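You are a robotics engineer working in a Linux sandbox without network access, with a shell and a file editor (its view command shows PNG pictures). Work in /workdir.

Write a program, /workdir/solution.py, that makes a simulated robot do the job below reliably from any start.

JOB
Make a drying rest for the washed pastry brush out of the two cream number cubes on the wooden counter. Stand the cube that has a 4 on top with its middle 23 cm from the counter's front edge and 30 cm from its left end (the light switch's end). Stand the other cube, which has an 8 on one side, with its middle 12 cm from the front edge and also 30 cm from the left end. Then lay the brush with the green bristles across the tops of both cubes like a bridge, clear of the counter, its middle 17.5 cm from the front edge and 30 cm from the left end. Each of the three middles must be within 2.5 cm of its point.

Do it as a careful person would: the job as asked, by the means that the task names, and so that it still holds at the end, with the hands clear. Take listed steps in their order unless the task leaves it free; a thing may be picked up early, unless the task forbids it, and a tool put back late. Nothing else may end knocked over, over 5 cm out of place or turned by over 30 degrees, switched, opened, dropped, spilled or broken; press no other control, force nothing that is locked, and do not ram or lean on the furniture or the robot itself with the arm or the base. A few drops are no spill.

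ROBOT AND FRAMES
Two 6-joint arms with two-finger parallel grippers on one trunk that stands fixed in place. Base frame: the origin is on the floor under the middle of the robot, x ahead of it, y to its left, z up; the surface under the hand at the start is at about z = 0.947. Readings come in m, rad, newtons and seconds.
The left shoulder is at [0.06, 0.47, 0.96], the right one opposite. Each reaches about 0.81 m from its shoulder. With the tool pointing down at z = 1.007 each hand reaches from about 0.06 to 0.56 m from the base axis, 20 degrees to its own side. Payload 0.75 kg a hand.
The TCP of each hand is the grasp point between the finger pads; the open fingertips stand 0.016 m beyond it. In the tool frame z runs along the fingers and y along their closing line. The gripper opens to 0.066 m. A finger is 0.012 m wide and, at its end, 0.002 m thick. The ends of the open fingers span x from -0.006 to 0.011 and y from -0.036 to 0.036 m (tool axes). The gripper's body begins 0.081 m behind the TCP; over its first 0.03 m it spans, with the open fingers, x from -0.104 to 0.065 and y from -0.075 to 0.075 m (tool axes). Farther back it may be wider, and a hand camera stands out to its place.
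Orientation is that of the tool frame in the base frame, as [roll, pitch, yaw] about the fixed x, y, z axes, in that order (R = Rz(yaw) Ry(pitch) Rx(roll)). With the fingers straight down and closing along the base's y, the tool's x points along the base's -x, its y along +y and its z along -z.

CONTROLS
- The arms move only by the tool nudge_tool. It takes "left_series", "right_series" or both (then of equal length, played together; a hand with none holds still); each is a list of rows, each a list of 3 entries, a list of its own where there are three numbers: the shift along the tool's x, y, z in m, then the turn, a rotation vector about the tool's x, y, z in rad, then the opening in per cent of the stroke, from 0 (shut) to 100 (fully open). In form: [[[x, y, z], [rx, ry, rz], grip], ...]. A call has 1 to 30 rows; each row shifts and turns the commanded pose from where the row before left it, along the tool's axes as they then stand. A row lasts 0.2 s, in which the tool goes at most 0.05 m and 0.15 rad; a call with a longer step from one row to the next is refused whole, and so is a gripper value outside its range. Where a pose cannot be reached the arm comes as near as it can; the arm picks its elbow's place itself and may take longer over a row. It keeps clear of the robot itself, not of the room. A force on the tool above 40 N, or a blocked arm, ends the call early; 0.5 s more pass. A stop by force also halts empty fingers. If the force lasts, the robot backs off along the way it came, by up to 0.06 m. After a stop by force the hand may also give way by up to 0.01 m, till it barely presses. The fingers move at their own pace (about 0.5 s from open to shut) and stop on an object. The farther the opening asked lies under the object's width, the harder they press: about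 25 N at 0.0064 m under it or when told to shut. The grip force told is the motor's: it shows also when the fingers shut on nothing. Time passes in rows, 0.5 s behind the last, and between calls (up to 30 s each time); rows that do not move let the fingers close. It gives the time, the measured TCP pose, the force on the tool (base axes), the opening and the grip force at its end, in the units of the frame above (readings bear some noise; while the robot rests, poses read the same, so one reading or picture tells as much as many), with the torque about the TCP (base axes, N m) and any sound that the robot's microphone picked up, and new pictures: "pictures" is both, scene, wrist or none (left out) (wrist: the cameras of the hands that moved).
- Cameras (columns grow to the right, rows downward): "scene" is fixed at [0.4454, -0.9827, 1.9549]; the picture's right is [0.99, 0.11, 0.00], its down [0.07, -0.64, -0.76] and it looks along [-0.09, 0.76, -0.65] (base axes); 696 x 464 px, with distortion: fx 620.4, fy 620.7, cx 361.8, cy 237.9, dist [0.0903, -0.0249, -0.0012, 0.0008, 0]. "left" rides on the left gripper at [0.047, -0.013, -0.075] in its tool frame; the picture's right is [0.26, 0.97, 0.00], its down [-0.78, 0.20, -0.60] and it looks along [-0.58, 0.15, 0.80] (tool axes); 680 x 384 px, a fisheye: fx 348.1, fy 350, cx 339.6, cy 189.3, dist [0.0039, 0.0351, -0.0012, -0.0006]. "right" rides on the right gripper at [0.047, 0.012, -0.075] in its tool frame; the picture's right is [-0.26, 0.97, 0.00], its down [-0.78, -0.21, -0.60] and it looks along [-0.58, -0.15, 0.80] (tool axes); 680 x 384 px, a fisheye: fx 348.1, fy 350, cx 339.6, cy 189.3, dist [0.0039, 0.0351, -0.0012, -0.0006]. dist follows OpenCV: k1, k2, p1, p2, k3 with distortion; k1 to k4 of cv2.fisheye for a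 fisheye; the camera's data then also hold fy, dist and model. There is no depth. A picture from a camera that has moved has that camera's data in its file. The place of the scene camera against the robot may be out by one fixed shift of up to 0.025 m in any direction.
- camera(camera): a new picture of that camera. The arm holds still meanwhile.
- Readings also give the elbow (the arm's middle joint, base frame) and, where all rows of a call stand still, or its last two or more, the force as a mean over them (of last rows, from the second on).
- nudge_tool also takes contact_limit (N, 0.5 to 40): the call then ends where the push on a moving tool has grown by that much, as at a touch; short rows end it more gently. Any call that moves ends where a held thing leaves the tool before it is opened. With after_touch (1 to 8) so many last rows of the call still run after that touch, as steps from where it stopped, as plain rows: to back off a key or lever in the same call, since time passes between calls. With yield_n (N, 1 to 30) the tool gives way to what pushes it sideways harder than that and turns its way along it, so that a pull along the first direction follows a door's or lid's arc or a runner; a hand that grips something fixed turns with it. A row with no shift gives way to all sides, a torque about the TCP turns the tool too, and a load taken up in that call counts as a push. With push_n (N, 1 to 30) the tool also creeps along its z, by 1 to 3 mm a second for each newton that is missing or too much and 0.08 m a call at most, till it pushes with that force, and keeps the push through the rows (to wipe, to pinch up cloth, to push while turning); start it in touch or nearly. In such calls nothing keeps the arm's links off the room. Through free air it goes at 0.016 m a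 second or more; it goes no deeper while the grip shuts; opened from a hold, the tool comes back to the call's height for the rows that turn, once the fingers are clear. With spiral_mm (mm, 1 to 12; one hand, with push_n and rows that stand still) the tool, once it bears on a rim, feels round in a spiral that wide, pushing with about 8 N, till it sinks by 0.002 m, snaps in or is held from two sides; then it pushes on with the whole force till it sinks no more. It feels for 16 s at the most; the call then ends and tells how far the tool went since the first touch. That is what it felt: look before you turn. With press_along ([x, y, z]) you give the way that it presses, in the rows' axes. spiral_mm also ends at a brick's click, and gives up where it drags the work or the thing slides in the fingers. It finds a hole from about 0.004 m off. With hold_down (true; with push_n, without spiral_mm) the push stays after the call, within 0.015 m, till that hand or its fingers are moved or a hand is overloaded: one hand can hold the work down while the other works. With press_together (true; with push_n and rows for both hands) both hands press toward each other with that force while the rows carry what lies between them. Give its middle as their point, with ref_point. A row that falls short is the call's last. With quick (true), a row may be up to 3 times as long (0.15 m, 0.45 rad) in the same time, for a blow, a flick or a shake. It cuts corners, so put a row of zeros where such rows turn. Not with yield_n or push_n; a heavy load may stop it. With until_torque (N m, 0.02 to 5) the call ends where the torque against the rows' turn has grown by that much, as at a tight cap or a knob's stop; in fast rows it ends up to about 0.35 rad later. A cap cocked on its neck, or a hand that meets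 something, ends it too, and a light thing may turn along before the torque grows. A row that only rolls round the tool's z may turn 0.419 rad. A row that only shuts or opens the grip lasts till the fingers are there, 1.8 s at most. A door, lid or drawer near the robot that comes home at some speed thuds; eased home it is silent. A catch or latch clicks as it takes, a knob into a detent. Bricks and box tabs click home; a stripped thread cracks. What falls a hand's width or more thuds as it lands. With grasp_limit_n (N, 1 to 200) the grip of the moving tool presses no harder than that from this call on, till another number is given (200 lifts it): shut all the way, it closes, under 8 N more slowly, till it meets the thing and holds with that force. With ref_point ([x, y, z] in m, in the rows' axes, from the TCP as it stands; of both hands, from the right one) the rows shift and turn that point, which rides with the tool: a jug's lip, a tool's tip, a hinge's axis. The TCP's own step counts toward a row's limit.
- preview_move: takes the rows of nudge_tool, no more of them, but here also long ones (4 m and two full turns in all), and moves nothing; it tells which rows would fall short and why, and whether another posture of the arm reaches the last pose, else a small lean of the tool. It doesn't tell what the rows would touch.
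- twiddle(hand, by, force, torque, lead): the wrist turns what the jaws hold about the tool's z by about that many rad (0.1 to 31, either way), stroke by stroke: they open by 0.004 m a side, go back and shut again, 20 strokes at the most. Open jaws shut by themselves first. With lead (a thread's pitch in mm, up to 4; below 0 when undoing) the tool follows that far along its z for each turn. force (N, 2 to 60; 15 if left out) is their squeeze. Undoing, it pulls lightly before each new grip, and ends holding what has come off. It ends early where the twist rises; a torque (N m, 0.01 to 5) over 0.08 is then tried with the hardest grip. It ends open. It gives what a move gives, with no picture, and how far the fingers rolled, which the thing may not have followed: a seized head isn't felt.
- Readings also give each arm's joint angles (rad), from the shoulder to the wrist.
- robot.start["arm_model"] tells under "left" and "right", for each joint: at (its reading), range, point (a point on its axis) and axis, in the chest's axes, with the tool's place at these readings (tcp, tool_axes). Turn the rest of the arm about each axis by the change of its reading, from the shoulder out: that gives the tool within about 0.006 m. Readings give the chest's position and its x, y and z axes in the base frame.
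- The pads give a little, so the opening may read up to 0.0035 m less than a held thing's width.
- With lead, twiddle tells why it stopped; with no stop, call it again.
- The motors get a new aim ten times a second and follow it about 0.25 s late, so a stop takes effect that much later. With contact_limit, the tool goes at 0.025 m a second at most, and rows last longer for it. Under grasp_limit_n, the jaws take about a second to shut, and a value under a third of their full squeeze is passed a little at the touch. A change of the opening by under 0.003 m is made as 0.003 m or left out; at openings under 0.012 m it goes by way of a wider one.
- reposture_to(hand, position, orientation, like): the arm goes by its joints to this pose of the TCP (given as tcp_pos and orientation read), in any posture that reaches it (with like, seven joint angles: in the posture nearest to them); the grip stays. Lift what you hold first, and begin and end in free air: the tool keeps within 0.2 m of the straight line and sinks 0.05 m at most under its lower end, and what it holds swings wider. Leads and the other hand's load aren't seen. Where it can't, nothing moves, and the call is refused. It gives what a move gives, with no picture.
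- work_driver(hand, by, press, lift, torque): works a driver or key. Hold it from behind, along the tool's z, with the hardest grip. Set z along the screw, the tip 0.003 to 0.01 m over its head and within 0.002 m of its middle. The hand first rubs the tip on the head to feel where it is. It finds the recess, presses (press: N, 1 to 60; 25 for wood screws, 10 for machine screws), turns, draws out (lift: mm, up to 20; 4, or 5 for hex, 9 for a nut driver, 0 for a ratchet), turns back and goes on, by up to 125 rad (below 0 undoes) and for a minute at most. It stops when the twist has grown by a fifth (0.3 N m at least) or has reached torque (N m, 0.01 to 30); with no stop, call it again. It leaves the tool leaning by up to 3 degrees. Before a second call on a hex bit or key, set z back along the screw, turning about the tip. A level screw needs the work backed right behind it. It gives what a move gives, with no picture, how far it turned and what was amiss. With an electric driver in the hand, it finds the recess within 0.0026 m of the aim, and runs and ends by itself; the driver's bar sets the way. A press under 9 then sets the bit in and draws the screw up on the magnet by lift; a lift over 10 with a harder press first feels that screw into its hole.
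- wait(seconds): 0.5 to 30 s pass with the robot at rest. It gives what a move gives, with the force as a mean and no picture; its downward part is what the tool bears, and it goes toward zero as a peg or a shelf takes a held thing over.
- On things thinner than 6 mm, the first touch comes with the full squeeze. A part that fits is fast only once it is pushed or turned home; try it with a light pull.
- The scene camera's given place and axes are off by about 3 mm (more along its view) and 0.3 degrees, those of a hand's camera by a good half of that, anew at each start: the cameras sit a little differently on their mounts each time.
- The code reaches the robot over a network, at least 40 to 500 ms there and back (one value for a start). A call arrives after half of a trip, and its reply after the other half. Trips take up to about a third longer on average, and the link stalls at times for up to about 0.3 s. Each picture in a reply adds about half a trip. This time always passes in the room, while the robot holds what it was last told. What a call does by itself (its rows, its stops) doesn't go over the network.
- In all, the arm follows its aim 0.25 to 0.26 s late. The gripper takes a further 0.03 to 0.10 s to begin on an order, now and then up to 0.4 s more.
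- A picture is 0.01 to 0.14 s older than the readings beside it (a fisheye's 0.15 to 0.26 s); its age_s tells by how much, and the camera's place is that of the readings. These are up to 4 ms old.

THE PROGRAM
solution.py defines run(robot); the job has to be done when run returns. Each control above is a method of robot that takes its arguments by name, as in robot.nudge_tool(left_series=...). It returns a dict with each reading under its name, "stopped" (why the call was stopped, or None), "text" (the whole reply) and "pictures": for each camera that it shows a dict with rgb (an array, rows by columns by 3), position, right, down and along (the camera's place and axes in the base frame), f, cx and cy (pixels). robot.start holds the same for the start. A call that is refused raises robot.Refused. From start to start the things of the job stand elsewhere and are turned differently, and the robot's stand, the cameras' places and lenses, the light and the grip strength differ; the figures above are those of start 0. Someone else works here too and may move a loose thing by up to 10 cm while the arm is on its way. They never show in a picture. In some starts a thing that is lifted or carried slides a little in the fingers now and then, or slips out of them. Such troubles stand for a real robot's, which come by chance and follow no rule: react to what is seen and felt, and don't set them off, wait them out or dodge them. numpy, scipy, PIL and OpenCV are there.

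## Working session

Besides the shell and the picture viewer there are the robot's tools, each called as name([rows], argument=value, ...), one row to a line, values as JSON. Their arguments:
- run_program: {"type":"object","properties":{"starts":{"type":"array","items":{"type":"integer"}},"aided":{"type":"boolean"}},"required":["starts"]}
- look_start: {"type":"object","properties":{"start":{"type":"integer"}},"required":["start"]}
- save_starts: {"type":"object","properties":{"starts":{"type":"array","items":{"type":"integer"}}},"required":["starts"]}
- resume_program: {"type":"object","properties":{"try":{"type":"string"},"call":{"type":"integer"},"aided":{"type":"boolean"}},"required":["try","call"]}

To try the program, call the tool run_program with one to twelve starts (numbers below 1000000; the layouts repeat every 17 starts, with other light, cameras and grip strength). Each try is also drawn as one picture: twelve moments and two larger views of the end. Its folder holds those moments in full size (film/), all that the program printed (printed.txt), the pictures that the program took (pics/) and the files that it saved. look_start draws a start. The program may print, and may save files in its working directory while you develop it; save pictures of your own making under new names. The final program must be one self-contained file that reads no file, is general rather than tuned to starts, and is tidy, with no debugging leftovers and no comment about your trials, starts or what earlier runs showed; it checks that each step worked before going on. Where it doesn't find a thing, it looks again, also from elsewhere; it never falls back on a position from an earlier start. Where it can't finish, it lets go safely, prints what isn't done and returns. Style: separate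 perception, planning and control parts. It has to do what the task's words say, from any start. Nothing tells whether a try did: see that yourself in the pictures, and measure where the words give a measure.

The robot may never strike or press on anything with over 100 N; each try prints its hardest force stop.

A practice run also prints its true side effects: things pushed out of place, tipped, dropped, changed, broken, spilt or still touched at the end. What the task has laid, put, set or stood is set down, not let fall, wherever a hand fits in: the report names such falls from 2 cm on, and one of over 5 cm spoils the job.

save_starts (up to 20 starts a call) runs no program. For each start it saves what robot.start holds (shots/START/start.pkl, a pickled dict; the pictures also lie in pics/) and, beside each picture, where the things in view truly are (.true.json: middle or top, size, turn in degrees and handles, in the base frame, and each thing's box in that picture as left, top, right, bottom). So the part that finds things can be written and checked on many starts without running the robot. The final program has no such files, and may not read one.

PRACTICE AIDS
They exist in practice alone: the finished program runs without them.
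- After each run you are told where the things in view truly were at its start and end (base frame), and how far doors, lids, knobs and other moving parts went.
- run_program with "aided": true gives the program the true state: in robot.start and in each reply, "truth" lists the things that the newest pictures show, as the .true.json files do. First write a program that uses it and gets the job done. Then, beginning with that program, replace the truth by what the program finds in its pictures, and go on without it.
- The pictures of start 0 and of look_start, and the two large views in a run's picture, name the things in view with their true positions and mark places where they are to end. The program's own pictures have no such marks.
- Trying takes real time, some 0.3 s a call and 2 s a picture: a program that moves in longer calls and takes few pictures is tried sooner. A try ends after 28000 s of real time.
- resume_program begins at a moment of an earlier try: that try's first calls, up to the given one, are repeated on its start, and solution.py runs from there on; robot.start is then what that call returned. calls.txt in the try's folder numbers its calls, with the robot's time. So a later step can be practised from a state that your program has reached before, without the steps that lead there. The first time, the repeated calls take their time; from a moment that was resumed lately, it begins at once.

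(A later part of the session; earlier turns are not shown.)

```bash
cd /workdir && cat src/e_world.py src/f_plan.py
```

```text
# ======================================================================================
# Perception: what is known of the things
# ======================================================================================

def kind_of(name):
    return "cube" if name in CUBES else "brush"


def bridges(brush, cubes):
    """Whether the brush, seen from above, runs over both cubes with its middle between them."""
    local = to_local(brush, [cube[:3, 3] for cube in cubes])
    return (len(cubes) == 2 and local[0, 0] * local[1, 0] < 0
            and (np.abs(local[:, :2]) < (BRUSH_HALF[0] + 0.01, CUBE_SIZE / 2)).all())


class World:
    """The last known poses of the things, and which of them have to be seen anew."""

    def __init__(self):
        self.survey = Survey()
        self.things = {}
        self.unsure = set(GOALS)
        self.seen_by = {}
        self.counter_is_measured = False
        self.failed_holds = Counter()

    @property
    def counter(self):
        return self.survey.counter

    @property
    def cubes(self):
        return [self.things[name] for name in CUBES if name in self.things]

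    @property
    def brush_is_up(self):
        return "brush" in self.things and self.things["brush"][2, 3] > COUNTER_Z + CUBE_SIZE / 2

    def observe(self, views, held=None):
        sightings = {}
        for view in views:
            view.pose = self.survey.camera_pose(view)
            if self.brush_is_up and held != "brush":
                view.ignore_brush(self.things["brush"])
            found = self._name_cubes(find_cubes(view, self.cubes))
            found["brush"] = self._see_brush(view) if held != "brush" else None
            for name, sighting in found.items():
                if sighting and name != held and self._is_plausible(sighting):
                    sightings.setdefault(name, []).append(sighting)
        sightings = {name: self._agreeing(found) for name, found in sightings.items()}
        self.things.update(self.survey.update(views, sightings, []))
        self.seen_by = {name: {s.view.camera for s in found} for name, found in sightings.items()}
        self.unsure -= set(sightings)

    def outline_counter(self, views, is_first):
        """Place the counter roughly by all these views. Gives the stretches of edge they show."""
        for view in views:
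            view.pose = self.survey.camera_pose(view)
        anchors = counter_anchors(self.things.values(), None if is_first else self.counter)
        self.survey.counter = guess_counter(views, anchors)
        return find_borders(views, anchors, self.counter)

    def measure_counter(self, borders):
        self.survey.update(list(dict.fromkeys(border.view for border in borders)), {}, borders)
        self.counter_is_measured = True

    def _name_cubes(self, cubes):
        """Tell the cubes apart by the digit on top and by where each was last."""
        def doubt(name, cube):
            known = self.things.get(name)
            distance = 0.1 if known is None else min(flat_distance(known, cube.pose), 0.16)
            return distance / 0.1 - np.clip(cube.fourness / 0.2, -1, 1) * (1 if name == "four" else -1)

        named = {}
        for name, cube in sorted(itertools.product(CUBES, cubes), key=lambda pair: doubt(*pair)):
            if name not in named and all(cube is not other for other in named.values()):
                if doubt(name, cube) < (1.7 if named else 0.9):
                    named[name] = cube
        return named

    def _see_brush(self, view):
        expected = self.things.get("brush")
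        if len(self.cubes) == 2 and flat_distance(*self.cubes) < 2 * BRUSH_HALF[0]:
            brush = find_brush(view, CUBE_SIZE, expected)
            if brush and bridges(brush.resting_pose, self.cubes):
                return brush
        return find_brush(view, 0.0, expected)

    def _is_plausible(self, sighting):
        """Far and grazing views from a hand mislead, and nothing stands off the counter."""
        place, view = sighting.pose[:3, 3], sighting.view
        steepness = (view.eye[2] - place[2]) / sighting.range
        if view.tool is not None and (sighting.range > 0.48
                                      or steepness < (0.35 if sighting.kind == "brush" else 0.1)):
            return False
        depth, left, _ = to_local(self.counter, place)
        return not self.counter_is_measured or (-0.01 < depth < FREE_DEPTH + 0.03 and left < 0.01)

    @staticmethod
    def _agreeing(sightings):
        """The closest sighting first, then those that do not contradict it."""
        closest = min(sightings, key=lambda sighting: sighting.range)
        others = [s.turned_like(closest) for s in sightings if s is not closest]
        return [closest] + [s for s in others if s.level == closest.level
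                            and flat_distance(s.resting_pose, closest.resting_pose) < 0.07
                            and abs(wrap(yaw_of(s.pose) - yaw_of(closest.pose))) < 0.35]


# ======================================================================================
# Planning: stances of a hand. A stance is x, y, z of the TCP, heading, and tilt outward.
# ======================================================================================

UPPER_ARM, FOREARM, WRIST_TO_TCP = 0.306, 0.300, 0.200
LONGEST_REACH = 0.592
CARRY_CLEARANCE = 0.03
HOVER = 0.08
EASY_TILT = 0.6         # beyond this the hand's camera looks over the thing rather than at it


@dataclass(frozen=True)
class Grasp:
    """How a kind of thing is taken."""
    opening: float
    widths: tuple       # what the opening reads with the thing in it
    symmetry: float     # turns of the hand by this angle give the same grasp
    tilts: tuple
    stand_off: float    # how far back the hand hovers to have the whole thing in view


GRASPS = {"cube": Grasp(FULL_OPENING, (0.043, 0.055), np.pi / 2, (0.0, 0.25, 0.45, 0.6, 0.75, 0.92), 0.03),
          "brush": Grasp(0.052, (0.009, 0.028), np.pi, (0.0, 0.2, 0.4, 0.6, 0.75), 0.07)}


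def stance_pose(stance):
    heading, tilt = stance[3:]
    rotation = rotation_of(heading * UP) @ rotation_of((0, -tilt, 0)) @ np.diag([-1.0, 1.0, -1.0])
    return make_pose(rotation, stance[:3])


def unwound(side, stance):
    """The stance with its heading counted the way that the wrist can roll."""
    outward = bearing(side, stance)
    return np.r_[stance[:3], outward + wrap(stance[3] - outward), stance[4]]


def stance_of(side, pose):
    heading = np.arctan2(-pose[0, 1], pose[1, 1])
    forward = pose[0, 2] * np.cos(heading) + pose[1, 2] * np.sin(heading)
    return unwound(side, np.r_[pose[:3, 3], heading, np.arctan2(forward, -pose[2, 2])])


def raised(stance, height, back=0.0):
    return stance + (-back * np.cos(stance[3]), -back * np.sin(stance[3]), height, 0, 0)


def grasp_stance(name, pose, heading, tilt):
    """Cubes are held a little above their middle, the brush with the fingertips at its underside."""
    tips = FINGERTIP * np.cos(tilt) + 0.008 * np.sin(tilt)
    above_middle = 0.010 if name in CUBES else tips - BRUSH_HALF[2]
    return np.r_[pose[:3, 3] + above_middle * UP, heading, tilt]


def hover_stance(name, grasp):
    height = HOVER + (0.0 if name in CUBES else 0.015)
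    steep = max(grasp[4] - EASY_TILT, 0.0)
    back = GRASPS[kind_of(name)].stand_off + height * np.tan(grasp[4]) + 0.06 * steep
    return raised(grasp, height, back) - (0, 0, 0, 0, steep)


def park_stance(side):
    return np.r_[SHOULDERS[side] + (0.24, 0.0, 0.19), 0.0, 0.0]


def wrist_offset(side, pose):
    return pose[:3, 3] - WRIST_TO_TCP * pose[:3, 2] - SHOULDERS[side]


def spare_reach(side, stance):
    """How much farther the arm could stretch; negative where a joint forbids the stance."""
    pose = stance_pose(stance)
    wrist = wrist_offset(side, pose)
    distance, radius = np.linalg.norm(wrist), np.hypot(*wrist[:2])
    if distance > LONGEST_REACH or radius < 0.13 or abs(wrap(stance[3] - bearing(side, stance))) > 2.6:
        return -1.0
    slope = np.arcsin(wrist[2] / distance) - np.arccos(
        (distance ** 2 + FOREARM ** 2 - UPPER_ARM ** 2) / (2 * distance * FOREARM))
    forearm = np.r_[wrist[:2] / radius * np.cos(slope), np.sin(slope)]
    return LONGEST_REACH - distance if 0.3 < np.arccos(forearm @ pose[:3, 2]) < 2.1 else -1.0


def within_reach(side, pose):
    wrist = wrist_offset(side, pose)
    return displaced(pose, -unit(wrist) * max(0.0, np.linalg.norm(wrist) - LONGEST_REACH))


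def line_of(start, end, step):
    """Stances from start to end that set off and arrive gently."""
    change = end - start
    count = max(np.linalg.norm(change[:3]) / step, np.linalg.norm(change[3:]) / (3.5 * step))
    shares = np.linspace(0, 1, int(count) + 2)[1:, None]
    return start + change * (1 - np.cos(np.pi * shares)) / 2


# ======================================================================================
# Planning: keeping clear
# ======================================================================================

def box_points(low, high, step):
    return grid(*[np.linspace(a, b, int((b - a) / step) + 2) for a, b in zip(low, high)]).reshape(-1, 3)


def hand_points(opening):
    """Points on the fingers and on the gripper's body, in the tool frame."""
    parts = [box_points((-0.104, -0.075, -0.111), (0.065, 0.075, -0.081), 0.022)]
    for side in (-1, 1):
        sections = finger_corners(side, opening)
        parts += [np.linspace(a, b, 7).reshape(-1, 3) for a, b in zip(sections, sections[1:])]
    return np.vstack(parts)


HAND_POINTS = {kind: hand_points(grasp.opening) for kind, grasp in GRASPS.items()}
THING_POINTS = {kind: box_points(-half, half, 0.015) for kind, half in HALF_SIZES.items()}


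def obstacles(world, but):
    """The other things, and what stands along the wall, as boxes: pose and half sizes."""
    boxes = [(pose, HALF_SIZES[kind_of(name)]) for name, pose in world.things.items() if name != but]
    return boxes + [(world.counter @ flat_pose(FREE_DEPTH + 0.5, 0, 0, 0), np.array([0.5, 3, 1]))]


def clearance(points, boxes):
    return min(np.linalg.norm(np.maximum(np.abs(to_local(pose, points)) - half, 0), axis=1).min()
               for pose, half in boxes)


def neighbour(world, name, pose, room):
    """Another thing that is closer than room to this thing at this pose, if there is one."""
    points = transform(pose, THING_POINTS[kind_of(name)])
    gaps = {other: clearance(points, [(place, HALF_SIZES[kind_of(other)])])
            for other, place in world.things.items() if other != name}
    return min(gaps, key=gaps.get) if gaps and min(gaps.values()) < room else None


def carry_path(world, name, in_hand, start, end):
    """Stances from over start to over end: low, but clear of everything on the way."""
    kind, boxes = kind_of(name), obstacles(world, name)[:-1]
    points = np.vstack([HAND_POINTS[kind], transform(in_hand, THING_POINTS[kind])])
    lowest = min(start[2], end[2]) + CARRY_CLEARANCE
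    path = np.vstack([start, line_of(start, end, 0.016)])
    path[:, 2] = lowest
    path[[0, -1], 2] = start[2] + CARRY_CLEARANCE, end[2] + CARRY_CLEARANCE
    for stance in path if boxes else []:
        while (stance[2] < lowest + CUBE_SIZE + 0.01
               and clearance(transform(stance_pose(stance), points), boxes) < CARRY_CLEARANCE - 0.005):
            stance[2] += 0.005
    apart = np.linalg.norm(path[:, None, :2] - path[:, :2], axis=2)
    path[:, 2] = (path[:, 2] - 0.8 * np.maximum(apart - 0.02, 0)).max(axis=1)
    return path


# ======================================================================================
# Planning: the next move
# ======================================================================================

@dataclass
class Move:
    """One thing taken by one arm and set down elsewhere."""
    name: str
    side: str
    tilt: float
    heading: float
    end_heading: float
    end_pose: np.ndarray
    cost: float
    to_goal: bool = False


def holds(world, name, pose):
    """The best way for each arm and tilt to hold the thing at this pose: cost and heading."""
    kind, boxes, best = kind_of(name), obstacles(world, name), {}
    grasp = GRASPS[kind]
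    for side, tilt in itertools.product(SIDES, grasp.tilts):
        outward = bearing(side, pose[:3, 3])
        for turn in wrap(yaw_of(pose) - outward + np.arange(0, 6.2, grasp.symmetry)):
            stance = grasp_stance(name, pose, outward + turn, tilt)
            if abs(turn) > 1.9 or spare_reach(side, stance) < 0:
                continue
            hover = hover_stance(name, stance)
            spare = min(spare_reach(side, s) for s in (stance, hover, raised(stance, 0.045)))
            if spare < 0:
                continue
            room = min(clearance(transform(stance_pose(s), HAND_POINTS[kind]), boxes)
                       for s in np.linspace(stance, hover, 4))
            cost = 0.6 * tilt ** 2 + 0.3 * turn ** 2 + (0.02 / (spare + 0.012)) ** 2
            cost += (0.008 / (room + 1e-4)) ** 2 + 3 * max(tilt - EASY_TILT, 0)
            cost += 0.4 * world.failed_holds[name, side, tilt]
            if room > 0.004 and cost < best.get((side, tilt), (np.inf,))[0]:
                best[side, tilt] = (cost, outward + turn)
    return best


def best_move(name, start_holds, end_holds, end_pose, extra_cost=0.0):
    return cheapest(Move(name, *key, heading, end_holds[key][1], end_pose,
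                         cost + end_holds[key][0] + extra_cost)
                    for key, (cost, heading) in start_holds.items() if key in end_holds)


def cheapest(moves):
    return min(filter(None, moves), key=lambda move: move.cost, default=None)


def goal_pose(world, name):
    depth, from_left = GOALS[name]
    height = CUBE_SIZE / 2 if name in CUBES else CUBE_SIZE + BRUSH_HALF[2]
    return world.counter @ flat_pose(depth, -from_left, height, 0)


def miss(world, name):
    return flat_distance(world.things[name], goal_pose(world, name))


def goal_options(world, name):
    """Poses that fulfil the thing's goal, each with a cost for standing askew."""
    goal = goal_pose(world, name)
    if name in CUBES:
        return [(displaced(goal, turn=turn * UP), 0.8 * abs(turn)) for turn in np.radians([0, -30, 30])]
    back, front = ((world.things[cube] if is_done(world, cube, TOLERANCE) else goal_pose(world, cube))[:3, 3]
                   for cube in CUBES)
    middle = (goal[:2, 3] + (back[:2] + front[:2]) / 2) / 2
    return [(flat_pose(*middle, goal[2, 3], np.arctan2(*(back - front)[1::-1])), 0.0)]


def free_poses(world, name):
    """Poses on the bare front part of the counter, away from the goals and the other things."""
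    depths, turns = ((0.11, 0.17, 0.23), (0, 45)) if name in CUBES else ((0.14, 0.19), (0, -30, 30))
    for depth, from_left, turn in itertools.product(depths, np.arange(0.1, 1.1, 0.04), turns):
        pose = world.counter @ flat_pose(depth, -from_left, HALF_SIZES[kind_of(name)][2], np.radians(turn))
        points = transform(pose, THING_POINTS[kind_of(name)])
        goals = [(goal_pose(world, cube), HALF_SIZES["cube"]) for cube in CUBES]
        if clearance(points, goals) > 0.07 and not neighbour(world, name, pose, 0.05):
            yield pose


def plan_move(world, name, straight_to_goal):
    """The move to the goal, or else to a free place from which some arm can go on to the goal."""
    start = holds(world, name, world.things[name])
    ends = [(holds(world, name, pose), pose, cost) for pose, cost in goal_options(world, name)]
    direct = cheapest(best_move(name, start, *end) for end in ends) if straight_to_goal else None
    if direct:
        direct.to_goal = True
        if direct.cost < 3.0:
            return direct
    moves = [direct]
    for pose in free_poses(world, name) if start else []:
        there = holds(world, name, pose)
        onward = cheapest(best_move(name, there, *end) for end in ends)
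        detour = 1.5 + flat_distance(pose, world.things[name]) + flat_distance(pose, ends[0][1])
        if onward or not straight_to_goal:
            moves.append(best_move(name, start, there, pose, detour + (onward.cost if onward else 5.0)))
    return cheapest(moves)


def is_done(world, name, allowance):
    if name == "brush" and not (world.brush_is_up and bridges(world.things[name], world.cubes)):
        return False
    return miss(world, name) < allowance


def in_the_way(world, name):
    """The thing that has to make room before this one can go to its goal, if any."""
    if name not in CUBES:
        return None
    if world.brush_is_up:
        return "brush"
    blocker = neighbour(world, name, goal_pose(world, name), 0.04)
    return None if blocker in CUBES and is_done(world, blocker, TOLERANCE) else blocker


def plan_step(world, name):
    """The next move toward this thing's goal: its own, or that of a thing that hems it in."""
    blocker = in_the_way(world, name)
    mover = blocker or name
    move = plan_move(world, mover, straight_to_goal=blocker is None)
    hemming = neighbour(world, mover, world.things[mover], 0.08)
    if move is None and hemming and not world.brush_is_up and not is_done(world, hemming, TOLERANCE):
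        move = plan_move(world, hemming, straight_to_goal=False)
    return move


def place_is_ready(world, move):
    if move.name == "brush" and move.to_goal:
        return bridges(move.end_pose, world.cubes)
    return not neighbour(world, move.name, move.end_pose, 0.008)


def holding_stance(move, in_hand):
    """Where the hand is when the thing in it stands at the move's end."""
    stance = np.r_[move.end_pose[:3, 3], move.end_heading, move.tilt]
    stance[:3] -= stance_pose(stance)[:3, :3] @ in_hand[:3, 3]
    return unwound(move.side, stance)


def border_vantage(world, turn):
    """Stances of the left hand: along the front edge toward the end, over the end, and back."""
    depth, from_left, height, heading = [(0.05, 0.24, 0.16, 1.5), (0.15, 0.05, 0.14, 0.0),
                                         (0.025, 0.17, 0.15, -1.55), (0.13, 0.16, 0.16, 0.8)][turn % 4]
    return np.r_[transform(world.counter, (depth, -from_left, height)), yaw_of(world.counter) + heading, 0]


def search_vantages(world):
    """Sides and stances to look from, the nearest to where a missing thing was last seen first."""
    vantages = [(side, np.r_[SHOULDERS[side] + (0.34 * np.cos(heading), 0.34 * np.sin(heading), 0.17),
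                             heading, 0.0])
                for side, heading in [("left", -0.9), ("left", -0.4), ("left", 0.2), ("left", 0.8),
                                      ("left", -1.25), ("right", 1.0), ("right", 0.5)]]
    last_seen = [world.things[name] for name in sorted(world.unsure) if name in world.things]
    if last_seen:
        vantages.sort(key=lambda v: np.linalg.norm((raised(v[1], 0, -0.15)[:3] - last_seen[0][:3, 3])[:2]))
    return vantages
```

```bash
cd /workdir && cat src/b_percept.py
```

```text
# ======================================================================================
# Perception: pictures
# ======================================================================================

def grown(mask, pixels):
    return cv2.dilate(np.uint8(mask), np.ones((2 * pixels + 1,) * 2)) > 0


class View:
    """One picture with its camera model and the colour channels that the fits use."""

    def __init__(self, picture, camera, tool=None, opening=FULL_OPENING):
        self.camera, self.tool, self.lens = camera, tool, picture
        axes = np.array([picture["right"], picture["down"], picture["along"]], float).T
        self.read_pose = make_pose(Rotation.from_matrix(axes).as_matrix(), picture["position"])
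        self.pose = self.read_pose
        self.mount = None if tool is None else np.linalg.inv(tool) @ self.read_pose
        self.rgb = picture["rgb"].astype(np.float32)
        self.fingers = self._finger_mask(opening)
        self._make_channels()

    @property
    def eye(self):
        return self.pose[:3, 3]

    def project(self, points, pose=None):
        local = to_local(self.pose if pose is None else pose, points)
        x, y, z = local[..., 0], local[..., 1], local[..., 2]
        k = self.lens["dist"]
        radius = np.hypot(x, y) + 1e-12
        angle = np.arctan2(radius, z)
        if self.lens["model"] == "fisheye":
            t = angle * angle
            scale = angle * (1 + t * (k[0] + t * (k[1] + t * (k[2] + t * k[3])))) / radius
            u, v = x * scale, y * scale
        else:
            scale = np.tan(np.minimum(angle, 0.95)) / radius
            a, b = x * scale, y * scale
            t = a * a + b * b
            gain = 1 + t * (k[0] + t * (k[1] + t * k[4]))
            u = a * gain + 2 * k[2] * a * b + k[3] * (t + 2 * a * a)
            v = b * gain + k[2] * (t + 2 * b * b) + 2 * k[3] * a * b
        return np.stack([u * self.lens["f"] + self.lens["cx"],
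                         v * self.lens["fy"] + self.lens["cy"]], axis=-1)

    def pixels_per_metre(self, point):
        return self.lens["f"] / np.linalg.norm(point - self.eye)

    def on_level(self, point, z):
        """Where the line of sight through the point meets the height z."""
        return self.eye + (point - self.eye) * (z - self.eye[2]) / (point[2] - self.eye[2])

    @staticmethod
    def sample(channel, pixels):
        """The channel at these pixels; NaN outside the picture."""
        flat = np.asarray(pixels, np.float32).reshape(-1, 2)
        padded = np.resize(flat, (len(flat) // 1024 + 1, 1024, 2))
        values = cv2.remap(channel, padded, None, cv2.INTER_LINEAR,
                           borderMode=cv2.BORDER_CONSTANT, borderValue=np.nan)
        return values.ravel()[:len(flat)].reshape(np.shape(pixels)[:-1])

    def at(self, channel, points):
        return self.sample(channel, self.project(points))

    def shows(self, point):
        return bool(np.isfinite(self.at(self.light, point)))

    def ignore_brush(self, pose):
        """Keep the cubes' fits from taking the rim of a brush that lies on them for their own."""
        corners = grid([-0.05, 0.108], [-0.014, 0.014], [-0.006, 0.006]).reshape(-1, 3)
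        if self.shows(pose[:3, 3]):
            hull = cv2.convexHull(np.int32(self.project(transform(pose, corners)).round()))
            self.cream[cv2.fillConvexPoly(np.zeros(self.cream.shape, np.uint8), hull, 1) > 0] = np.nan

    def _finger_mask(self, opening):
        mask = np.zeros(self.rgb.shape[:2], np.uint8)
        if self.tool is not None:
            for side in (-1, 1):
                tip, middle, _ = finger_corners(side, opening)
                pixels = self.project(transform(self.tool, np.linspace(tip, middle, 12)))
                for slab in zip(pixels, pixels[1:]):
                    cv2.fillConvexPoly(mask, cv2.convexHull(np.int32(np.vstack(slab))), 1)
        return grown(mask, 10)

    def _make_channels(self):
        """Colour ratios against the wood in view, which undoes brightness and colour cast."""
        smooth = cv2.GaussianBlur(self.rgb, (0, 0), 0.7) + 4
        red, green, blue = cv2.split(smooth)
        woody = (blue < 0.9 * red) & (blue > 0.4 * red) & (red > 70) & (green < red)
        balanced = smooth / np.median(smooth[woody if woody.sum() > 500 else red > 0], axis=0)
        red, green, blue = cv2.split(np.float32(np.log(balanced)))
        leaf = cv2.GaussianBlur(np.minimum(green - red - 0.2, green - blue + 0.1), (0, 0), 1.0)
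        self.light = self.rgb.max(axis=2)
        self.is_green = (leaf > 0.08) & (green > -1.6)
        self.is_dark = (red < -0.9) & ~self.is_green
        solid = grown(self.is_dark & ~self._specks(self.is_dark), 2)
        near_green = grown(self.is_green, 3)

        def masked(channel, hidden):
            return np.where(hidden, np.nan, channel).astype(np.float32)

        not_yellow = np.maximum(0.08 + 0.3 * (blue - red), 0)
        glare = grown(self.rgb.min(axis=2) > 240, 2)
        self.cream = masked(np.minimum(green - 0.8 * red - 0.2 * blue, not_yellow),
                            solid | near_green | glare)
        self.orange = masked(1.6 * red - blue, solid | near_green)
        self.green = masked(np.clip(balanced[..., 1] - balanced[..., 0], 0, 0.3), solid & ~near_green)
        # The counter's grain and glare hardly change this mix; the floor's wood lies below it.
        self.tint = cv2.GaussianBlur(green - 0.7 * red - 0.3 * blue, (0, 0), 1.5)
        self.is_wood = (np.abs(self.tint) < 0.07) & (np.abs(blue - red) < 0.35) & (red > -0.6)
        self.wood = masked(self.is_wood, solid)

    def _specks(self, dark):
        """The dark parts that are small enough to be a digit or the handle's hole."""
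        _, labels, stats, _ = cv2.connectedComponentsWithStats(np.uint8(dark))
        largest = 250 if self.tool is None else 3000
        return (stats[:, cv2.CC_STAT_AREA] < largest)[labels] & ~self.fingers


# ======================================================================================
# Perception: outlines of the cubes and the brush
# ======================================================================================

@dataclass
class Outline:
    """Points on a thing's outline in its own frame, with the channel that drops across it."""
    points: np.ndarray
    tangents: np.ndarray
    outward: np.ndarray
    channel: str
    least_step: float


def cube_outlines(eye):
    """The cube's edges that part a face turned to the eye from one turned away."""
    half, rounding, axes = CUBE_SIZE / 2, 0.0006, np.eye(3)
    parts = []
    for along, (i, j) in enumerate([(1, 2), (0, 2), (0, 1)]):
        for si, sj in itertools.product((-1, 1), repeat=2):
            if (si * eye[i] > half) != (sj * eye[j] > half):
                corner = si * axes[i] + sj * axes[j]
                parts += [(corner * (half - rounding) + t * axes[along], axes[along], corner)
                          for t in np.linspace(-0.019, 0.019, 9)]
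    return [Outline(*map(np.array, zip(*parts)), "cream", 0.012)] if parts else []


def brush_outlines(eye):
    """The rims of head and handle: the lower rim of a wall turned to the eye, else the upper."""
    def rim(stations, top, channel, least_step):
        parts = []
        for x, y, nx, ny in stations:
            facing = (eye[0] - x) * nx + (eye[1] - y) * ny > 0
            z = -BRUSH_HALF[2] + 0.001 if facing else top
            parts.append(((x, y, z), (-ny, nx, 0.0), (nx, ny, -1.0 if facing else 1.0)))
        return Outline(*map(np.array, zip(*parts)), channel, least_step)

    length, width, height = BRUSH_HALF
    head = [(x, s * width, 0, s) for x in np.linspace(-0.097, -0.053, 7) for s in (-1, 1)]
    head += [(x, y, n, 0) for x, n in ((-length, -1), (BRUSH_NECK, 1))
             for y in np.linspace(-0.012, 0.012, 6)]
    handle = [(x, s * np.interp(x, *HANDLE_PROFILE), 0, s)
              for x in np.linspace(-0.035, 0.094, 16) for s in (-1, 1)]
    handle += [(0.094 + 0.009 * np.cos(a), 0.009 * np.sin(a), np.cos(a), np.sin(a))
               for a in np.linspace(-0.8, 0.8, 5)]
    return [rim(head, height - 0.001, "green", 0.08), rim(handle, 0.003, "orange", 0.09)]


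OUTLINES = {"cube": cube_outlines, "brush": brush_outlines}
HALF_SIZES = {"cube": np.full(3, CUBE_SIZE / 2), "brush": BRUSH_HALF}


@dataclass
class Edges:
    """Model points, the pixels where their edges were found, and the edges' normals there."""
    points: np.ndarray
    pixels: np.ndarray
    normals: np.ndarray

    def errors(self, view, pose, camera_pose=None):
        predicted = view.project(transform(pose, self.points), camera_pose)
        return ((predicted - self.pixels) * self.normals).sum(axis=1)

    def subset(self, keep):
        return Edges(self.points[keep], self.pixels[keep], self.normals[keep])


@dataclass
class Sighting:
    """A thing as fitted in one view."""
    kind: str
    view: View
    pose: np.ndarray
    edges: Edges
    visible: float          # the share of the outline that nothing hides
    support: float          # the share of the visible outline that lies on an edge
    level: float = 0.0      # how high over the counter it rests
    fourness: float = 0.0   # above zero for a 4 on top, below for a 2

    @property
    def resting_pose(self):
        z = COUNTER_Z + self.level + HALF_SIZES[self.kind][2]
        return flat_pose(*self.pose[:2, 3], z, yaw_of(self.pose))

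    @property
    def range(self):
        return np.linalg.norm(self.pose[:3, 3] - self.view.eye)

    @property
    def noise(self):
        """The error of one edge in pixels, raised because neighbouring edges err together."""
        return (0.6 + 0.0008 * self.view.lens["f"] / self.range) * np.sqrt(len(self.edges.points) / 8)

    def turned_like(self, other):
        """The same sighting, with a cube's quarter turns counted as in the other."""
        quarters = np.round((yaw_of(other.pose) - yaw_of(self.pose)) / (np.pi / 2))
        turn = flat_pose(0, 0, 0, quarters * np.pi / 2 if self.kind == "cube" else 0.0)
        edges = replace(self.edges, points=to_local(turn, self.edges.points))
        return replace(self, pose=self.pose @ turn, edges=edges)


def project_outline(view, pose, outline):
    points = transform(pose, outline.points)
    pixels = view.project(points)
    along = unit(view.project(points + outline.tangents @ pose[:3, :3].T * 1e-3) - pixels)
    normals = along[:, ::-1] * (1, -1)
    outward = view.project(points + outline.outward @ pose[:3, :3].T * 1e-3) - pixels
    return pixels, normals * np.sign((normals * outward).sum(axis=1, keepdims=True))


def find_edges(view, kind, pose, reach):
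    """Seek each outline point's edge within reach pixels. Also gives the number not hidden."""
    found, visible, total = [(np.zeros((0, 3)), np.zeros((0, 2)), np.zeros((0, 2)))], 0, 0
    offsets = np.arange(-reach - 1.5, reach + 1.6, 0.5)
    for outline in OUTLINES[kind](to_local(pose, view.eye)):
        pixels, normals = project_outline(view, pose, outline)
        lines = pixels[:, None] + offsets[:, None] * normals[:, None]
        profile = np.mean([view.sample(getattr(view, outline.channel),
                                       lines + s * normals[:, None, ::-1] * (1, -1))
                           for s in (-1, 0, 1)], axis=0)
        drop = profile[:, :-6] - profile[:, 6:]
        centres = offsets[3:-3]
        filled = np.nan_to_num(drop, nan=-1.0)
        best = (filled * (1 - 0.4 * (centres / reach) ** 2)).argmax(axis=1)
        height = filled[np.arange(len(best)), best]
        weights = np.clip(filled - 0.6 * height[:, None], 0, None)
        weights *= np.abs(centres - centres[best, None]) <= 1.5
        place = (weights * centres).sum(axis=1) / (weights.sum(axis=1) + 1e-9)
        seen = np.isfinite(drop[:, np.abs(centres) <= 1]).all(axis=1)
        good = seen & (height > outline.least_step)
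        found.append((outline.points[good], (pixels + place[:, None] * normals)[good], normals[good]))
        visible, total = visible + seen.sum(), total + len(seen)
    return Edges(*map(np.concatenate, zip(*found))), visible, total


def fit_outline(view, kind, pose, slack=0.008):
    """Pull a thing's pose onto its edges. Its height and lean give way as the camera may err."""
    distance = np.linalg.norm(pose[:3, 3] - view.eye)
    lift, lean = (0.004 + 0.03 * distance, 0.05) if view.tool is not None else (0.001, 0.01)
    stiffness = 1 / np.array([0.05, 0.05, lift, lean, lean, 1.0]) ** 2
    first = max(3.0, slack * view.pixels_per_metre(pose[:3, 3]))
    change = np.zeros(6)

    def moved(by):
        return displaced(pose, by[:3], by[3:])

    for reach in np.geomspace(first, 2.5, 5).round():
        edges, visible, total = find_edges(view, kind, moved(change), reach)
        if len(edges.points) < 12:
            return None
        for _ in range(3):
            errors = edges.errors(view, moved(change))
            slopes = np.array([edges.errors(view, moved(change + step)) - errors
                               for step in 1e-5 * np.eye(6)]).T / 1e-5
            weights = 1 / (1 + (errors / (0.3 * reach)) ** 2)
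            change -= np.linalg.solve(slopes.T * weights @ slopes + np.diag(stiffness),
                                      slopes.T @ (weights * errors) + stiffness * change)
    fitted = moved(change)
    close = np.abs(edges.errors(view, fitted)) < 1.0 + 0.0005 * view.pixels_per_metre(fitted[:3, 3])
    return Sighting(kind, view, fitted, edges.subset(close), visible / total, close.sum() / visible)


def best_match(view, kind, poses, spread):
    """Of these poses, each also slid across the line of sight, the one with the sharpest outline."""
    best_score, best_pose = 0.0, poses[0]
    slides = grid(*[np.linspace(-spread, spread, 9)] * 2).reshape(-1, 2)
    for pose in poses:
        centre = pose[:3, 3]
        across = unit(np.cross(centre - view.eye, view.pose[:3, 1]))
        shifts = slides @ np.array([across, unit(np.cross(centre - view.eye, across))])
        moves = (view.project(centre + shifts) - view.project(centre))[:, None]
        gap = max(1.5, 0.003 * view.pixels_per_metre(centre))
        score = np.zeros(len(slides))
        for outline in OUTLINES[kind](to_local(pose, view.eye)):
            pixels, normals = project_outline(view, pose, outline)
            channel = getattr(view, outline.channel)
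            drop = (view.sample(channel, pixels + moves - gap * normals)
                    - view.sample(channel, pixels + moves + gap * normals))
            score += np.nansum(np.clip(drop / outline.least_step, -1, 3), axis=1)
        if score.max() > best_score:
            place = view.on_level(centre + shifts[score.argmax()], centre[2])
            best_score, best_pose = score.max(), make_pose(pose[:3, :3], place)
    return best_pose


# ======================================================================================
# Perception: finding the cubes and the brush
# ======================================================================================

FACE_PIXELS = 40
DIGIT_STROKES = {   # centre lines on a face one unit wide, y upward
    4: [[(0.09, -0.28), (0.09, 0.27), (-0.19, -0.12), (0.21, -0.12)]],
    2: [[(-0.16, 0.17), (-0.10, 0.25), (0.0, 0.27), (0.11, 0.24), (0.15, 0.14), (0.10, 0.02),
         (-0.10, -0.15), (-0.17, -0.26), (0.19, -0.26)]],
}


def digit_template(digit):
    canvas = np.zeros((FACE_PIXELS * 4,) * 2, np.uint8)
    strokes = [np.int32((np.array(s) * (1, -1) + 0.5) * len(canvas)) for s in DIGIT_STROKES[digit]]
    cv2.polylines(canvas, strokes, False, 255, 10)
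    small = cv2.resize(np.float32(canvas), (FACE_PIXELS,) * 2, interpolation=cv2.INTER_AREA)
    return cv2.GaussianBlur(small, (0, 0), 1.2)[6:-6, 6:-6]


def face_ink(view, pose, normal):
    """How much darker than its paint each spot of a face is, as seen from outside the cube."""
    right = np.roll(np.abs(normal), 1)
    ticks = (np.arange(FACE_PIXELS) + 0.5) / FACE_PIXELS - 0.5
    points = (grid(ticks, ticks) @ np.array([np.cross(right, normal), right]) + normal / 2) * CUBE_SIZE
    light = view.at(view.light, transform(pose, points))
    if np.isfinite(light).mean() < 0.7:
        return np.zeros_like(light)
    return np.nan_to_num(np.clip(1 - light / np.nanpercentile(light, 70), 0, 1))


def has_digit(view, pose):
    facing = to_local(pose, view.eye) @ np.vstack([np.eye(3), -np.eye(3)]).T
    faces = np.vstack([np.eye(3), -np.eye(3)])[facing > 0.6 * facing.max()]
    return any(0.05 < (face_ink(view, pose, normal)[7:-7, 7:-7] > 0.3).mean() < 0.6 for normal in faces)


def read_top(view, pose):
    """Above zero where the top face shows a 4, below zero for a 2, zero where it is unclear."""
    ink = cv2.GaussianBlur(face_ink(view, pose, UP), (0, 0), 0.8)[3:-3, 3:-3]
    match = {digit: max(cv2.matchTemplate(ink, np.rot90(digit_template(digit), k).copy(),
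                                          cv2.TM_CCOEFF_NORMED).max() for k in range(4))
             for digit in DIGIT_STROKES}
    return float(match[4] - match[2]) if max(match.values()) > 0.55 else 0.0


def search_area(z, step):
    """The places at this height that either arm could reach."""
    return grid(np.arange(-0.1, 0.9, step), np.arange(-1.2, 1.2, step), [z])[:, :, 0]


def peaks(score, places, least, spacing, count):
    score, places, found = np.nan_to_num(score, nan=-1.0).ravel(), places.reshape(-1, 3), []
    while len(found) < count and score.max(initial=-1.0) > least:
        found.append(places[score.argmax()])
        score[np.linalg.norm(places - found[-1], axis=1) < spacing] = -1
    return found


def disc_points(view, centres, radii):
    """Rings round each centre, square to the line of sight."""
    sight = unit(centres - view.eye)
    across = unit(np.cross(sight, view.pose[:3, 1]))
    angles = np.linspace(0, 2 * np.pi, 12, endpoint=False)[:, None]
    ring = np.cos(angles) * across[:, None] + np.sin(angles) * np.cross(sight, across)[:, None]
    return np.concatenate([centres[:, None] + radius * ring for radius in radii], axis=1)


def wood_around(view, places):
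    """The share of wood in a ring just outside a cube at each of these places."""
    ring = view.at(view.wood, disc_points(view, places, (0.052, 0.065)))
    return np.nansum(ring, axis=1) / np.maximum(np.isfinite(ring).sum(axis=1), 10)


def cube_candidates(view):
    places = search_area(COUNTER_Z + CUBE_SIZE / 2, 0.007).reshape(-1, 3)
    sight = places - view.eye
    steep = np.linalg.norm(sight[:, :2], axis=1) < -3.5 * sight[:, 2]
    places = places[steep & np.isfinite(view.at(view.light, places))]
    places = places[wood_around(view, places) > 0.7]
    inside = view.at(view.cream, disc_points(view, places, (0.012, 0.022)))
    around = view.at(view.cream, disc_points(view, places, (0.049,)))
    inner, outer = np.isfinite(inside).sum(axis=1), np.isfinite(around).sum(axis=1)
    ground = np.sort(around, axis=1)[np.arange(len(places)), outer * 6 // 10]
    rise = inside - ground[:, None]
    rise = np.where(rise > 0.12, 0, np.clip(rise, -0.02, 0.04))
    return peaks(np.where(outer >= 4, np.nansum(rise, axis=1) / np.maximum(inner, 18), -1),
                 places, 0.008, 0.035, 12)


def fit_cube(view, pose, slack=0.008):
    cube = fit_outline(view, "cube", pose, slack)
    if cube is None or cube.visible < 0.4 or cube.support < 0.7 or not has_digit(view, cube.pose):
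        return None
    cube.fourness = read_top(view, cube.pose)
    return cube


def seek_cube(view, place, yaws):
    return fit_cube(view, best_match(view, "cube", [flat_pose(*place, yaw) for yaw in yaws], 0.016))


def find_cubes(view, expected):
    """The cubes anywhere in view. Less proof is asked where one is expected."""
    def merit(cube):
        unmoved = any(flat_distance(cube.pose, pose) < 0.008 for pose in expected)
        return len(cube.edges.points) * (1.25 if unmoved else 1.0)

    found = []
    for place in cube_candidates(view):
        cube = seek_cube(view, place, np.arange(9) * np.pi / 18)
        if cube and min(cube.support, cube.visible) > (0.7 if cube.fourness else 0.88):
            found.append(cube)
    for pose in expected:
        if view.shows(pose[:3, 3]):
            nearby = seek_cube(view, pose[:3, 3], yaw_of(pose) + np.radians([-8, 0, 8]))
            found += [fit_cube(view, pose, 0.004), nearby if nearby and nearby.support > 0.75 else None]
    found = sorted(filter(None, found), key=merit, reverse=True)
    return [cube for i, cube in enumerate(found)
            if all(flat_distance(cube.pose, other.pose) > 0.045 for other in found[:i])]


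def fit_brush(view, level, poses):
    brush = fit_outline(view, "brush", best_match(view, "brush", poses, 0.016))
    if brush is None or brush.visible < 0.35 or brush.support < 0.6:
        return None
    brush.level = level
    on_handle = (brush.edges.points[:, 0] > BRUSH_NECK + 0.005).sum()
    return brush if on_handle >= 12 and abs(brush.pose[2, 3] - brush.resting_pose[2, 3]) < 0.022 else None


def find_brush(view, level, expected):
    """The brush lying this high over the counter: by its green head, or where it is expected."""
    z = COUNTER_Z + level + BRUSH_HALF[2]
    places = search_area(z, 0.004)
    green = np.nan_to_num(view.at(np.float32(view.is_green), places))
    score = cv2.blur(green, (9, 9)) - 1.5 * cv2.blur(green, (31, 31))
    found = []
    for head in peaks(score, places, 0.2, 0.06, 3):
        brush = fit_brush(view, level, [flat_pose(*head, yaw) @ flat_pose(0.075, 0, 0, 0)
                                        for yaw in np.arange(90) * np.pi / 45])
        if brush and brush.support > 0.7 and (brush.edges.points[:, 0] <= BRUSH_NECK).sum() >= 8:
            found.append(brush)
    if expected is not None and abs(expected[2, 3] - z) < 0.02 and view.shows(expected[:3, 3]):
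        found.append(fit_brush(view, level, [displaced(expected, turn=turn * UP)
                                             for turn in np.radians([-6, -3, 0, 3, 6])]))
    return max(filter(None, found), key=lambda brush: len(brush.edges.points), default=None)
```

```bash
cd /workdir && cat src/c_counter.py src/d_survey.py src/z_debug.py dev/ed.py; ls; ls runs 2>/dev/null | tail -5
```

```text
# ======================================================================================
# Perception: the counter. Its frame stands at the front left corner, x toward the wall.
# ======================================================================================

FRONT_EDGE, LEFT_END = 0, 1     # each is also the axis of the counter's frame that crosses it
MAP_CELL = 0.005
MAP = grid(np.arange(-0.3, 0.8, MAP_CELL), np.arange(-1.15, 1.15, MAP_CELL), [COUNTER_Z])[:, :, 0]


def counter_evidence(view, anchors):
    """Per pixel: 1 on wood like that at the anchors, less than 0 elsewhere, NaN on the fingers."""
    tints = view.at(np.where(view.is_wood, view.tint, np.float32(np.nan)), anchors)
    if np.isfinite(tints).sum() < 10:
        return np.full_like(view.tint, np.nan)
    evidence = np.clip((view.tint - np.nanmedian(tints) + 0.014) / 0.007, -1, 1)
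    evidence[~view.is_wood] = -0.6
    evidence[view.is_dark] = -0.2   # an arm may hide the counter
    evidence[view.fingers] = np.nan
    return evidence


def counter_anchors(things, counter):
    """Points that are likely on the counter: round the things, and within its outline so far."""
    ring = 0.06 * np.array([(np.cos(a), np.sin(a), 0) for a in np.arange(24) * np.pi / 12])
    anchors = [ring + (*pose[:2, 3], COUNTER_Z) for pose in things]
    if counter is not None:
        inner = grid(np.arange(0.04, 0.3, 0.02), np.arange(-0.6, -0.04, 0.02), [0])
        anchors.append(transform(counter, inner).reshape(-1, 3))
    return np.vstack(anchors)


def counter_votes(views, anchors):
    """The evidence of all views on a map of what the arms reach; a steep view counts more."""
    votes = np.zeros(MAP.shape[:2])
    for view in views:
        steepness = unit(MAP - view.eye)[..., 2] ** 2
        votes += np.nan_to_num(view.at(counter_evidence(view, anchors), MAP)) * steepness
    in_reach = np.min([np.linalg.norm(MAP - at, axis=-1) for at in SHOULDERS.values()], axis=0) < 0.65
    return np.float32(votes * in_reach)


def guess_counter(views, anchors):
    """The corner whose quadrant takes in most of what looks like counter round the anchors."""
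    centre = anchors.mean(axis=0)
    votes = counter_votes(views, anchors) * (np.linalg.norm(MAP - centre, axis=-1) < 0.6)
    best_score, best_pose = -np.inf, None
    for yaw in np.radians(np.arange(-66, 67, 2)):
        frame = flat_pose(0, 0, COUNTER_Z, yaw)
        lefts = to_local(frame, centre)[1] + np.arange(-0.6, 0.6, MAP_CELL)
        cells = transform(frame, grid(np.arange(1.0, 0.1, -MAP_CELL), lefts, [0])[:, :, 0])
        total = np.nan_to_num(View.sample(votes, (cells - MAP[0, 0])[..., 1::-1] / MAP_CELL))
        total = total.cumsum(axis=0).cumsum(axis=1)
        if total.max() > best_score:
            best_score = total.max()
            best_pose = flat_pose(*cells.reshape(-1, 3)[total.argmax()], yaw)
    return best_pose


@dataclass
class Border:
    """A stretch of the front edge or the left end: lines of sight in the camera's frame."""
    axis: int
    view: View
    rays: np.ndarray

    @property
    def noise(self):
        distance = np.median(np.linalg.norm(self.rays, axis=1))
        return (0.0015 + 1.5 * distance / self.view.lens["f"]) * np.sqrt(len(self.rays) / 3)

    def errors(self, counter, camera_pose):
        eye, rays = camera_pose[:3, 3], self.rays @ camera_pose[:3, :3].T
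        return to_local(counter, eye + rays * (COUNTER_Z - eye[2]) / rays[:, 2:])[:, self.axis]


def trace_border(view, evidence, corner, axis):
    """The longest straight run of places where the counter's wood ends near this edge."""
    inward, along = (corner[:3, 0], -corner[:3, 1])[::1 if axis == FRONT_EDGE else -1]
    stations = np.arange(0.015, 0.6 if axis == FRONT_EDGE else 0.42, 0.008)
    offsets = np.arange(0.05, -0.05, -0.001)
    points = corner[:3, 3] + grid(stations, offsets) @ np.array([along, inward])
    profile = view.at(evidence, points)
    cuts = np.nan_to_num(profile - 0.3).cumsum(axis=1).argmax(axis=1).clip(9, len(offsets) - 11)
    rows = np.arange(len(cuts))
    inside = profile[rows[:, None], cuts[:, None] - np.arange(2, 10)].mean(axis=1)
    outside = profile[rows[:, None], cuts[:, None] + np.arange(3, 11)].mean(axis=1)
    pairs = np.array([points[rows, cuts - 6], points[rows, cuts + 7]])
    tint, light = view.at(view.tint, pairs), np.log(view.at(view.light, pairs) + 4)
    sharp = (tint[0] - tint[1] > 0.01) | (np.abs(light[0] - light[1]) > 0.15)
    good = sharp & (inside > 0.7) & (outside < (-0.1 if axis == FRONT_EDGE else -0.35))
    lines = offsets[cuts] - np.linspace(-0.2, 0.2, 41)[:, None] * stations
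    agree = (np.abs(lines[:, :, None] - lines[:, None, :]) < 0.003) & good
    straight = agree.reshape(-1, len(stations))[agree.sum(axis=2).argmax()]
    if straight.sum() < (8 if view.tool is not None else 16):
        return None
    return Border(axis, view, to_local(view.pose, points[rows, cuts][straight]))


def find_borders(views, anchors, counter):
    """The counter's edges where seen from above its top, so that no side face misleads.

    The scene camera would only repeat itself, so just its longest stretch of each edge is kept.
    """
    borders = []
    for view in views:
        evidence = counter_evidence(view, anchors)
        over_top = to_local(counter, view.eye)[:2] * (1, -1) > -0.02
        borders += [trace_border(view, evidence, counter, axis) for axis in np.flatnonzero(over_top)]
    borders = sorted(filter(None, borders), key=lambda border: len(border.rays))
    by_scene = {border.axis: border for border in borders if border.view.tool is None}
    return [border for border in borders if border.view.tool is not None] + list(by_scene.values())


# ======================================================================================
# Perception: where the cameras, the hands and the counter truly are
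# ======================================================================================

class Survey:
    """A Kalman filter over the steady errors of scene camera and arms, and the counter's corner.

    The scene camera has a shift and a turn. An arm has a shift and a turn that swing with it round
    its shoulder, and a turn fixed in the tool. Each picture adds a small error of its own.
    """
    PARTS = {"scene": slice(0, 6), "left": slice(6, 15), "right": slice(15, 24)}
    CORNER = slice(24, 27)
    SPREAD = np.r_[np.repeat([0.014, 0.006], 3), np.tile(np.repeat([0.005, 0.04, 0.04], 3), 2),
                   0.2, 0.3, 0.3]
    PICTURE_SPREAD = {"scene": np.repeat([0.0015, 0.001], 3), "left": np.repeat([0.0025, 0.01], 3),
                      "right": np.repeat([0.0025, 0.01], 3)}

    def __init__(self):
        self.state = np.zeros(len(self.SPREAD))
        self.information = np.diag(self.SPREAD ** -2.0)
        self.newest = {camera: np.zeros(6) for camera in self.PARTS}

    @property
    def counter(self):
        return self._counter(self.state)

    @counter.setter
    def counter(self, pose):
        self.state[self.CORNER] = *pose[:2, 3], yaw_of(pose)

    def _counter(self, state):
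        x, y, yaw = state[self.CORNER]
        return flat_pose(x, y, COUNTER_Z, yaw)

    def _tool(self, side, read, state, own):
        shift, arm_turn, tool_turn = state[self.PARTS[side]].reshape(3, 3)
        swing = rotation_of(bearing(side, read[:3, 3]) * UP)
        return displaced(read, swing @ shift + own[:3],
                         swing @ arm_turn + read[:3, :3] @ tool_turn + own[3:])

    def _camera(self, view, state, own):
        if view.tool is None:
            return displaced(view.read_pose, *(state[self.PARTS["scene"]] + own).reshape(2, 3))
        return self._tool(view.camera, view.tool, state, own) @ view.mount

    def camera_pose(self, view):
        return self._camera(view, self.state, self.newest[view.camera])

    def true_tool(self, side, read):
        return self._tool(side, read, self.state, self.newest[side])

    def read_tool(self, side, true):
        """What the arm has to read for its tool to be truly there."""
        read = true
        for _ in range(3):
            read = read @ np.linalg.inv(self.true_tool(side, read)) @ true
        return read

    def update(self, views, sightings, borders):
        """Learn from the things and edges that these pictures show. Gives the things' poses."""
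        size, names = len(self.state), list(sightings)
        guesses = [sightings[name][0].resting_pose for name in names]

        def unpack(values):
            state, own, moves = np.split(values, [size, size + 6 * len(views)])
            own = dict(zip(views, own.reshape(-1, 6)))
            poses = {name: displaced(guess, (*move[:2], 0), move[2] * UP)
                     for name, guess, move in zip(names, guesses, moves.reshape(-1, 3))}
            return state, own, poses

        def residuals(values):
            state, own, poses = unpack(values)
            cameras = {view: self._camera(view, state, own[view]) for view in views}
            return ([s.edges.errors(s.view, poses[name], cameras[s.view]) / s.noise
                     for name in names for s in sightings[name]]
                    + [b.errors(self._counter(state), cameras[b.view]) / b.noise
                       for b in borders])

        spread = np.concatenate([self.PICTURE_SPREAD[view.camera] for view in views]
                                + [np.tile([0.1, 0.1, 1.0], len(names))])
        prior = block_diag(self.information, np.diag(spread ** -2.0))
        start = np.r_[self.state, np.zeros(len(spread))]
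        values, normal = start.copy(), prior
        for step in range(5 if names or borders else 0):
            parts = residuals(values)
            errors = np.concatenate(parts)
            weights = np.concatenate([np.full(len(part), 1 / (1 + (step > 0) * part @ part / 9))
                                      for part in parts])
            slopes = np.array([np.concatenate(residuals(values + nudge)) - errors
                               for nudge in 1e-6 * np.eye(len(values))]) / 1e-6
            normal = prior + slopes * weights @ slopes.T
            values -= np.linalg.solve(normal, slopes @ (weights * errors) + prior @ (values - start))
        self.state, own, poses = unpack(values)
        self.information = np.linalg.inv(np.linalg.inv(normal)[:size, :size])
        self.newest.update({view.camera: error for view, error in own.items()})
        return poses




# ---------------- development only ----------------
import pickle, time, traceback
_LOG = open("log.txt", "w")
_REC = []
def _log(*a): print(*a, file=_LOG, flush=True)
_TRUE = {"four": "left date cube", "eight": "right date cube", "brush": "pastry brush"}
_truth = {}
class _Spy:
    def __init__(s, r): s.r = r; s.start = r.start; s.Refused = r.Refused; s._note(r.start); _REC.append(("start", {}, r.start))
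    def _note(s, rep):
        for t in rep.get("truth") or []: _truth[t["name"]] = t
    def __getattr__(s, n):
        def call(**kw):
            rep = getattr(s.r, n)(**kw); _REC.append((n, kw, rep)); s._note(rep)
            if n == "nudge_tool":
                side = "left" if "left_series" in kw else "right"; rows = kw[side + "_series"]
                st = stance_of(side, tool_reading(rep, side))
                _log("    #%d t%.0f %s n%d d%.0f read %s h%.0f t%.0f F%s w%.1f %s" % (len(_REC) - 1, rep["clock"], side[0], len(rows), 1e3 * sum(np.linalg.norm(r[0]) for r in rows),
                     (st[:3] * 1e3).round(1), *np.degrees(st[3:]), rep[side + "_contact_force"], rep[side + "_grip_width"] * 1e3, (rep["stopped"] or "")[:90]),
                     *[l[:120] for l in rep["text"].split("\n") if not l.startswith(("left", "right", "chest", "clock", "truth", "stopped"))][:2])
            return rep
        return call
_observe = World.observe
import copy
_SNAP = []
def _obs(self, views, *a, **k):
    _SNAP.append(dict(k=len(_REC) - 1, survey=copy.deepcopy(self.survey.__dict__), things=dict(self.things), held=k.get("held"), measured=self.counter_is_measured))
    _observe(self, views, *a, **k)
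    o = []
    for n, cams in self.seen_by.items():
        p = self.things[n]; l = to_local(self.counter, p[:3, 3]); t = _truth.get(_TRUE[n])
        e = " e%s" % ((p[:3, 3] - t["centre"]) * 1e3).round().astype(int) if t else ""
        o.append("%s:%s (%.0f,%.0f)%s" % (n[0], "".join(sorted(c[0] for c in cams)), l[0] * 1e3, -l[1] * 1e3, e))
    c = self.counter
    _log("  LOOK #%d" % (len(_REC) - 1), " ".join(o), "| corner %.0f %.0f %.1f" % (c[0, 3] * 1e3, c[1, 3] * 1e3, np.degrees(yaw_of(c))), sorted(self.unsure))
World.observe = _obs
def _wrap(cls, name):
    f = getattr(cls, name)
    def g(self, *a, **k):
        m = a[0] if a and isinstance(a[0], Move) else None
        _log(name.upper(), "%s %s t%.0f h%.0f>%.0f goal=%s end %s" % (m.name, m.side, *np.degrees([m.tilt, m.heading, m.end_heading]), m.to_goal, m.end_pose[:3, 3].round(3)) if name == "transfer" else (a if name == "touch_down" else ""))
        try: return f(self, *a, **k)
        except (Mishap, GiveUp) as e: _log("!! mishap in", name, e); raise
        except Exception: _log("!! CRASH", traceback.format_exc()); raise
    setattr(cls, name, g)
for _n in ("carry_out", "transfer", "take", "carry", "set_down", "withdraw", "final_check"): _wrap(Job, _n)
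_wrap(Arm, "touch_down")
_run = run
def run(robot):
    spy = _Spy(robot)
    try: _run(spy)
    except Exception: _log(traceback.format_exc()); print(traceback.format_exc()[-600:])
    pickle.dump(_REC, open("rec.pkl", "wb")); pickle.dump(_SNAP, open("snap.pkl", "wb"))
def sub(path, old, new, count=1):
    s=open(path).read(); assert s.count(old)>=1, (path, old[:60]); open(path,'w').write(s.replace(old,new,count))
def between(path, a, b, new):
    s=open(path).read(); i=s.index(a); j=s.index(b,i) if b else len(s); open(path,'w').write(s[:i]+new+s[j:])
B,C,D,E,F,G=['/workdir/src/'+n+'.py' for n in 'b_percept c_counter d_survey e_world f_plan g_control'.split()]
dev
pics
runs
shots
solution.py
src
src_v1
start0
013_start60
013_start61
013_start62
013_start64
013_start66
```

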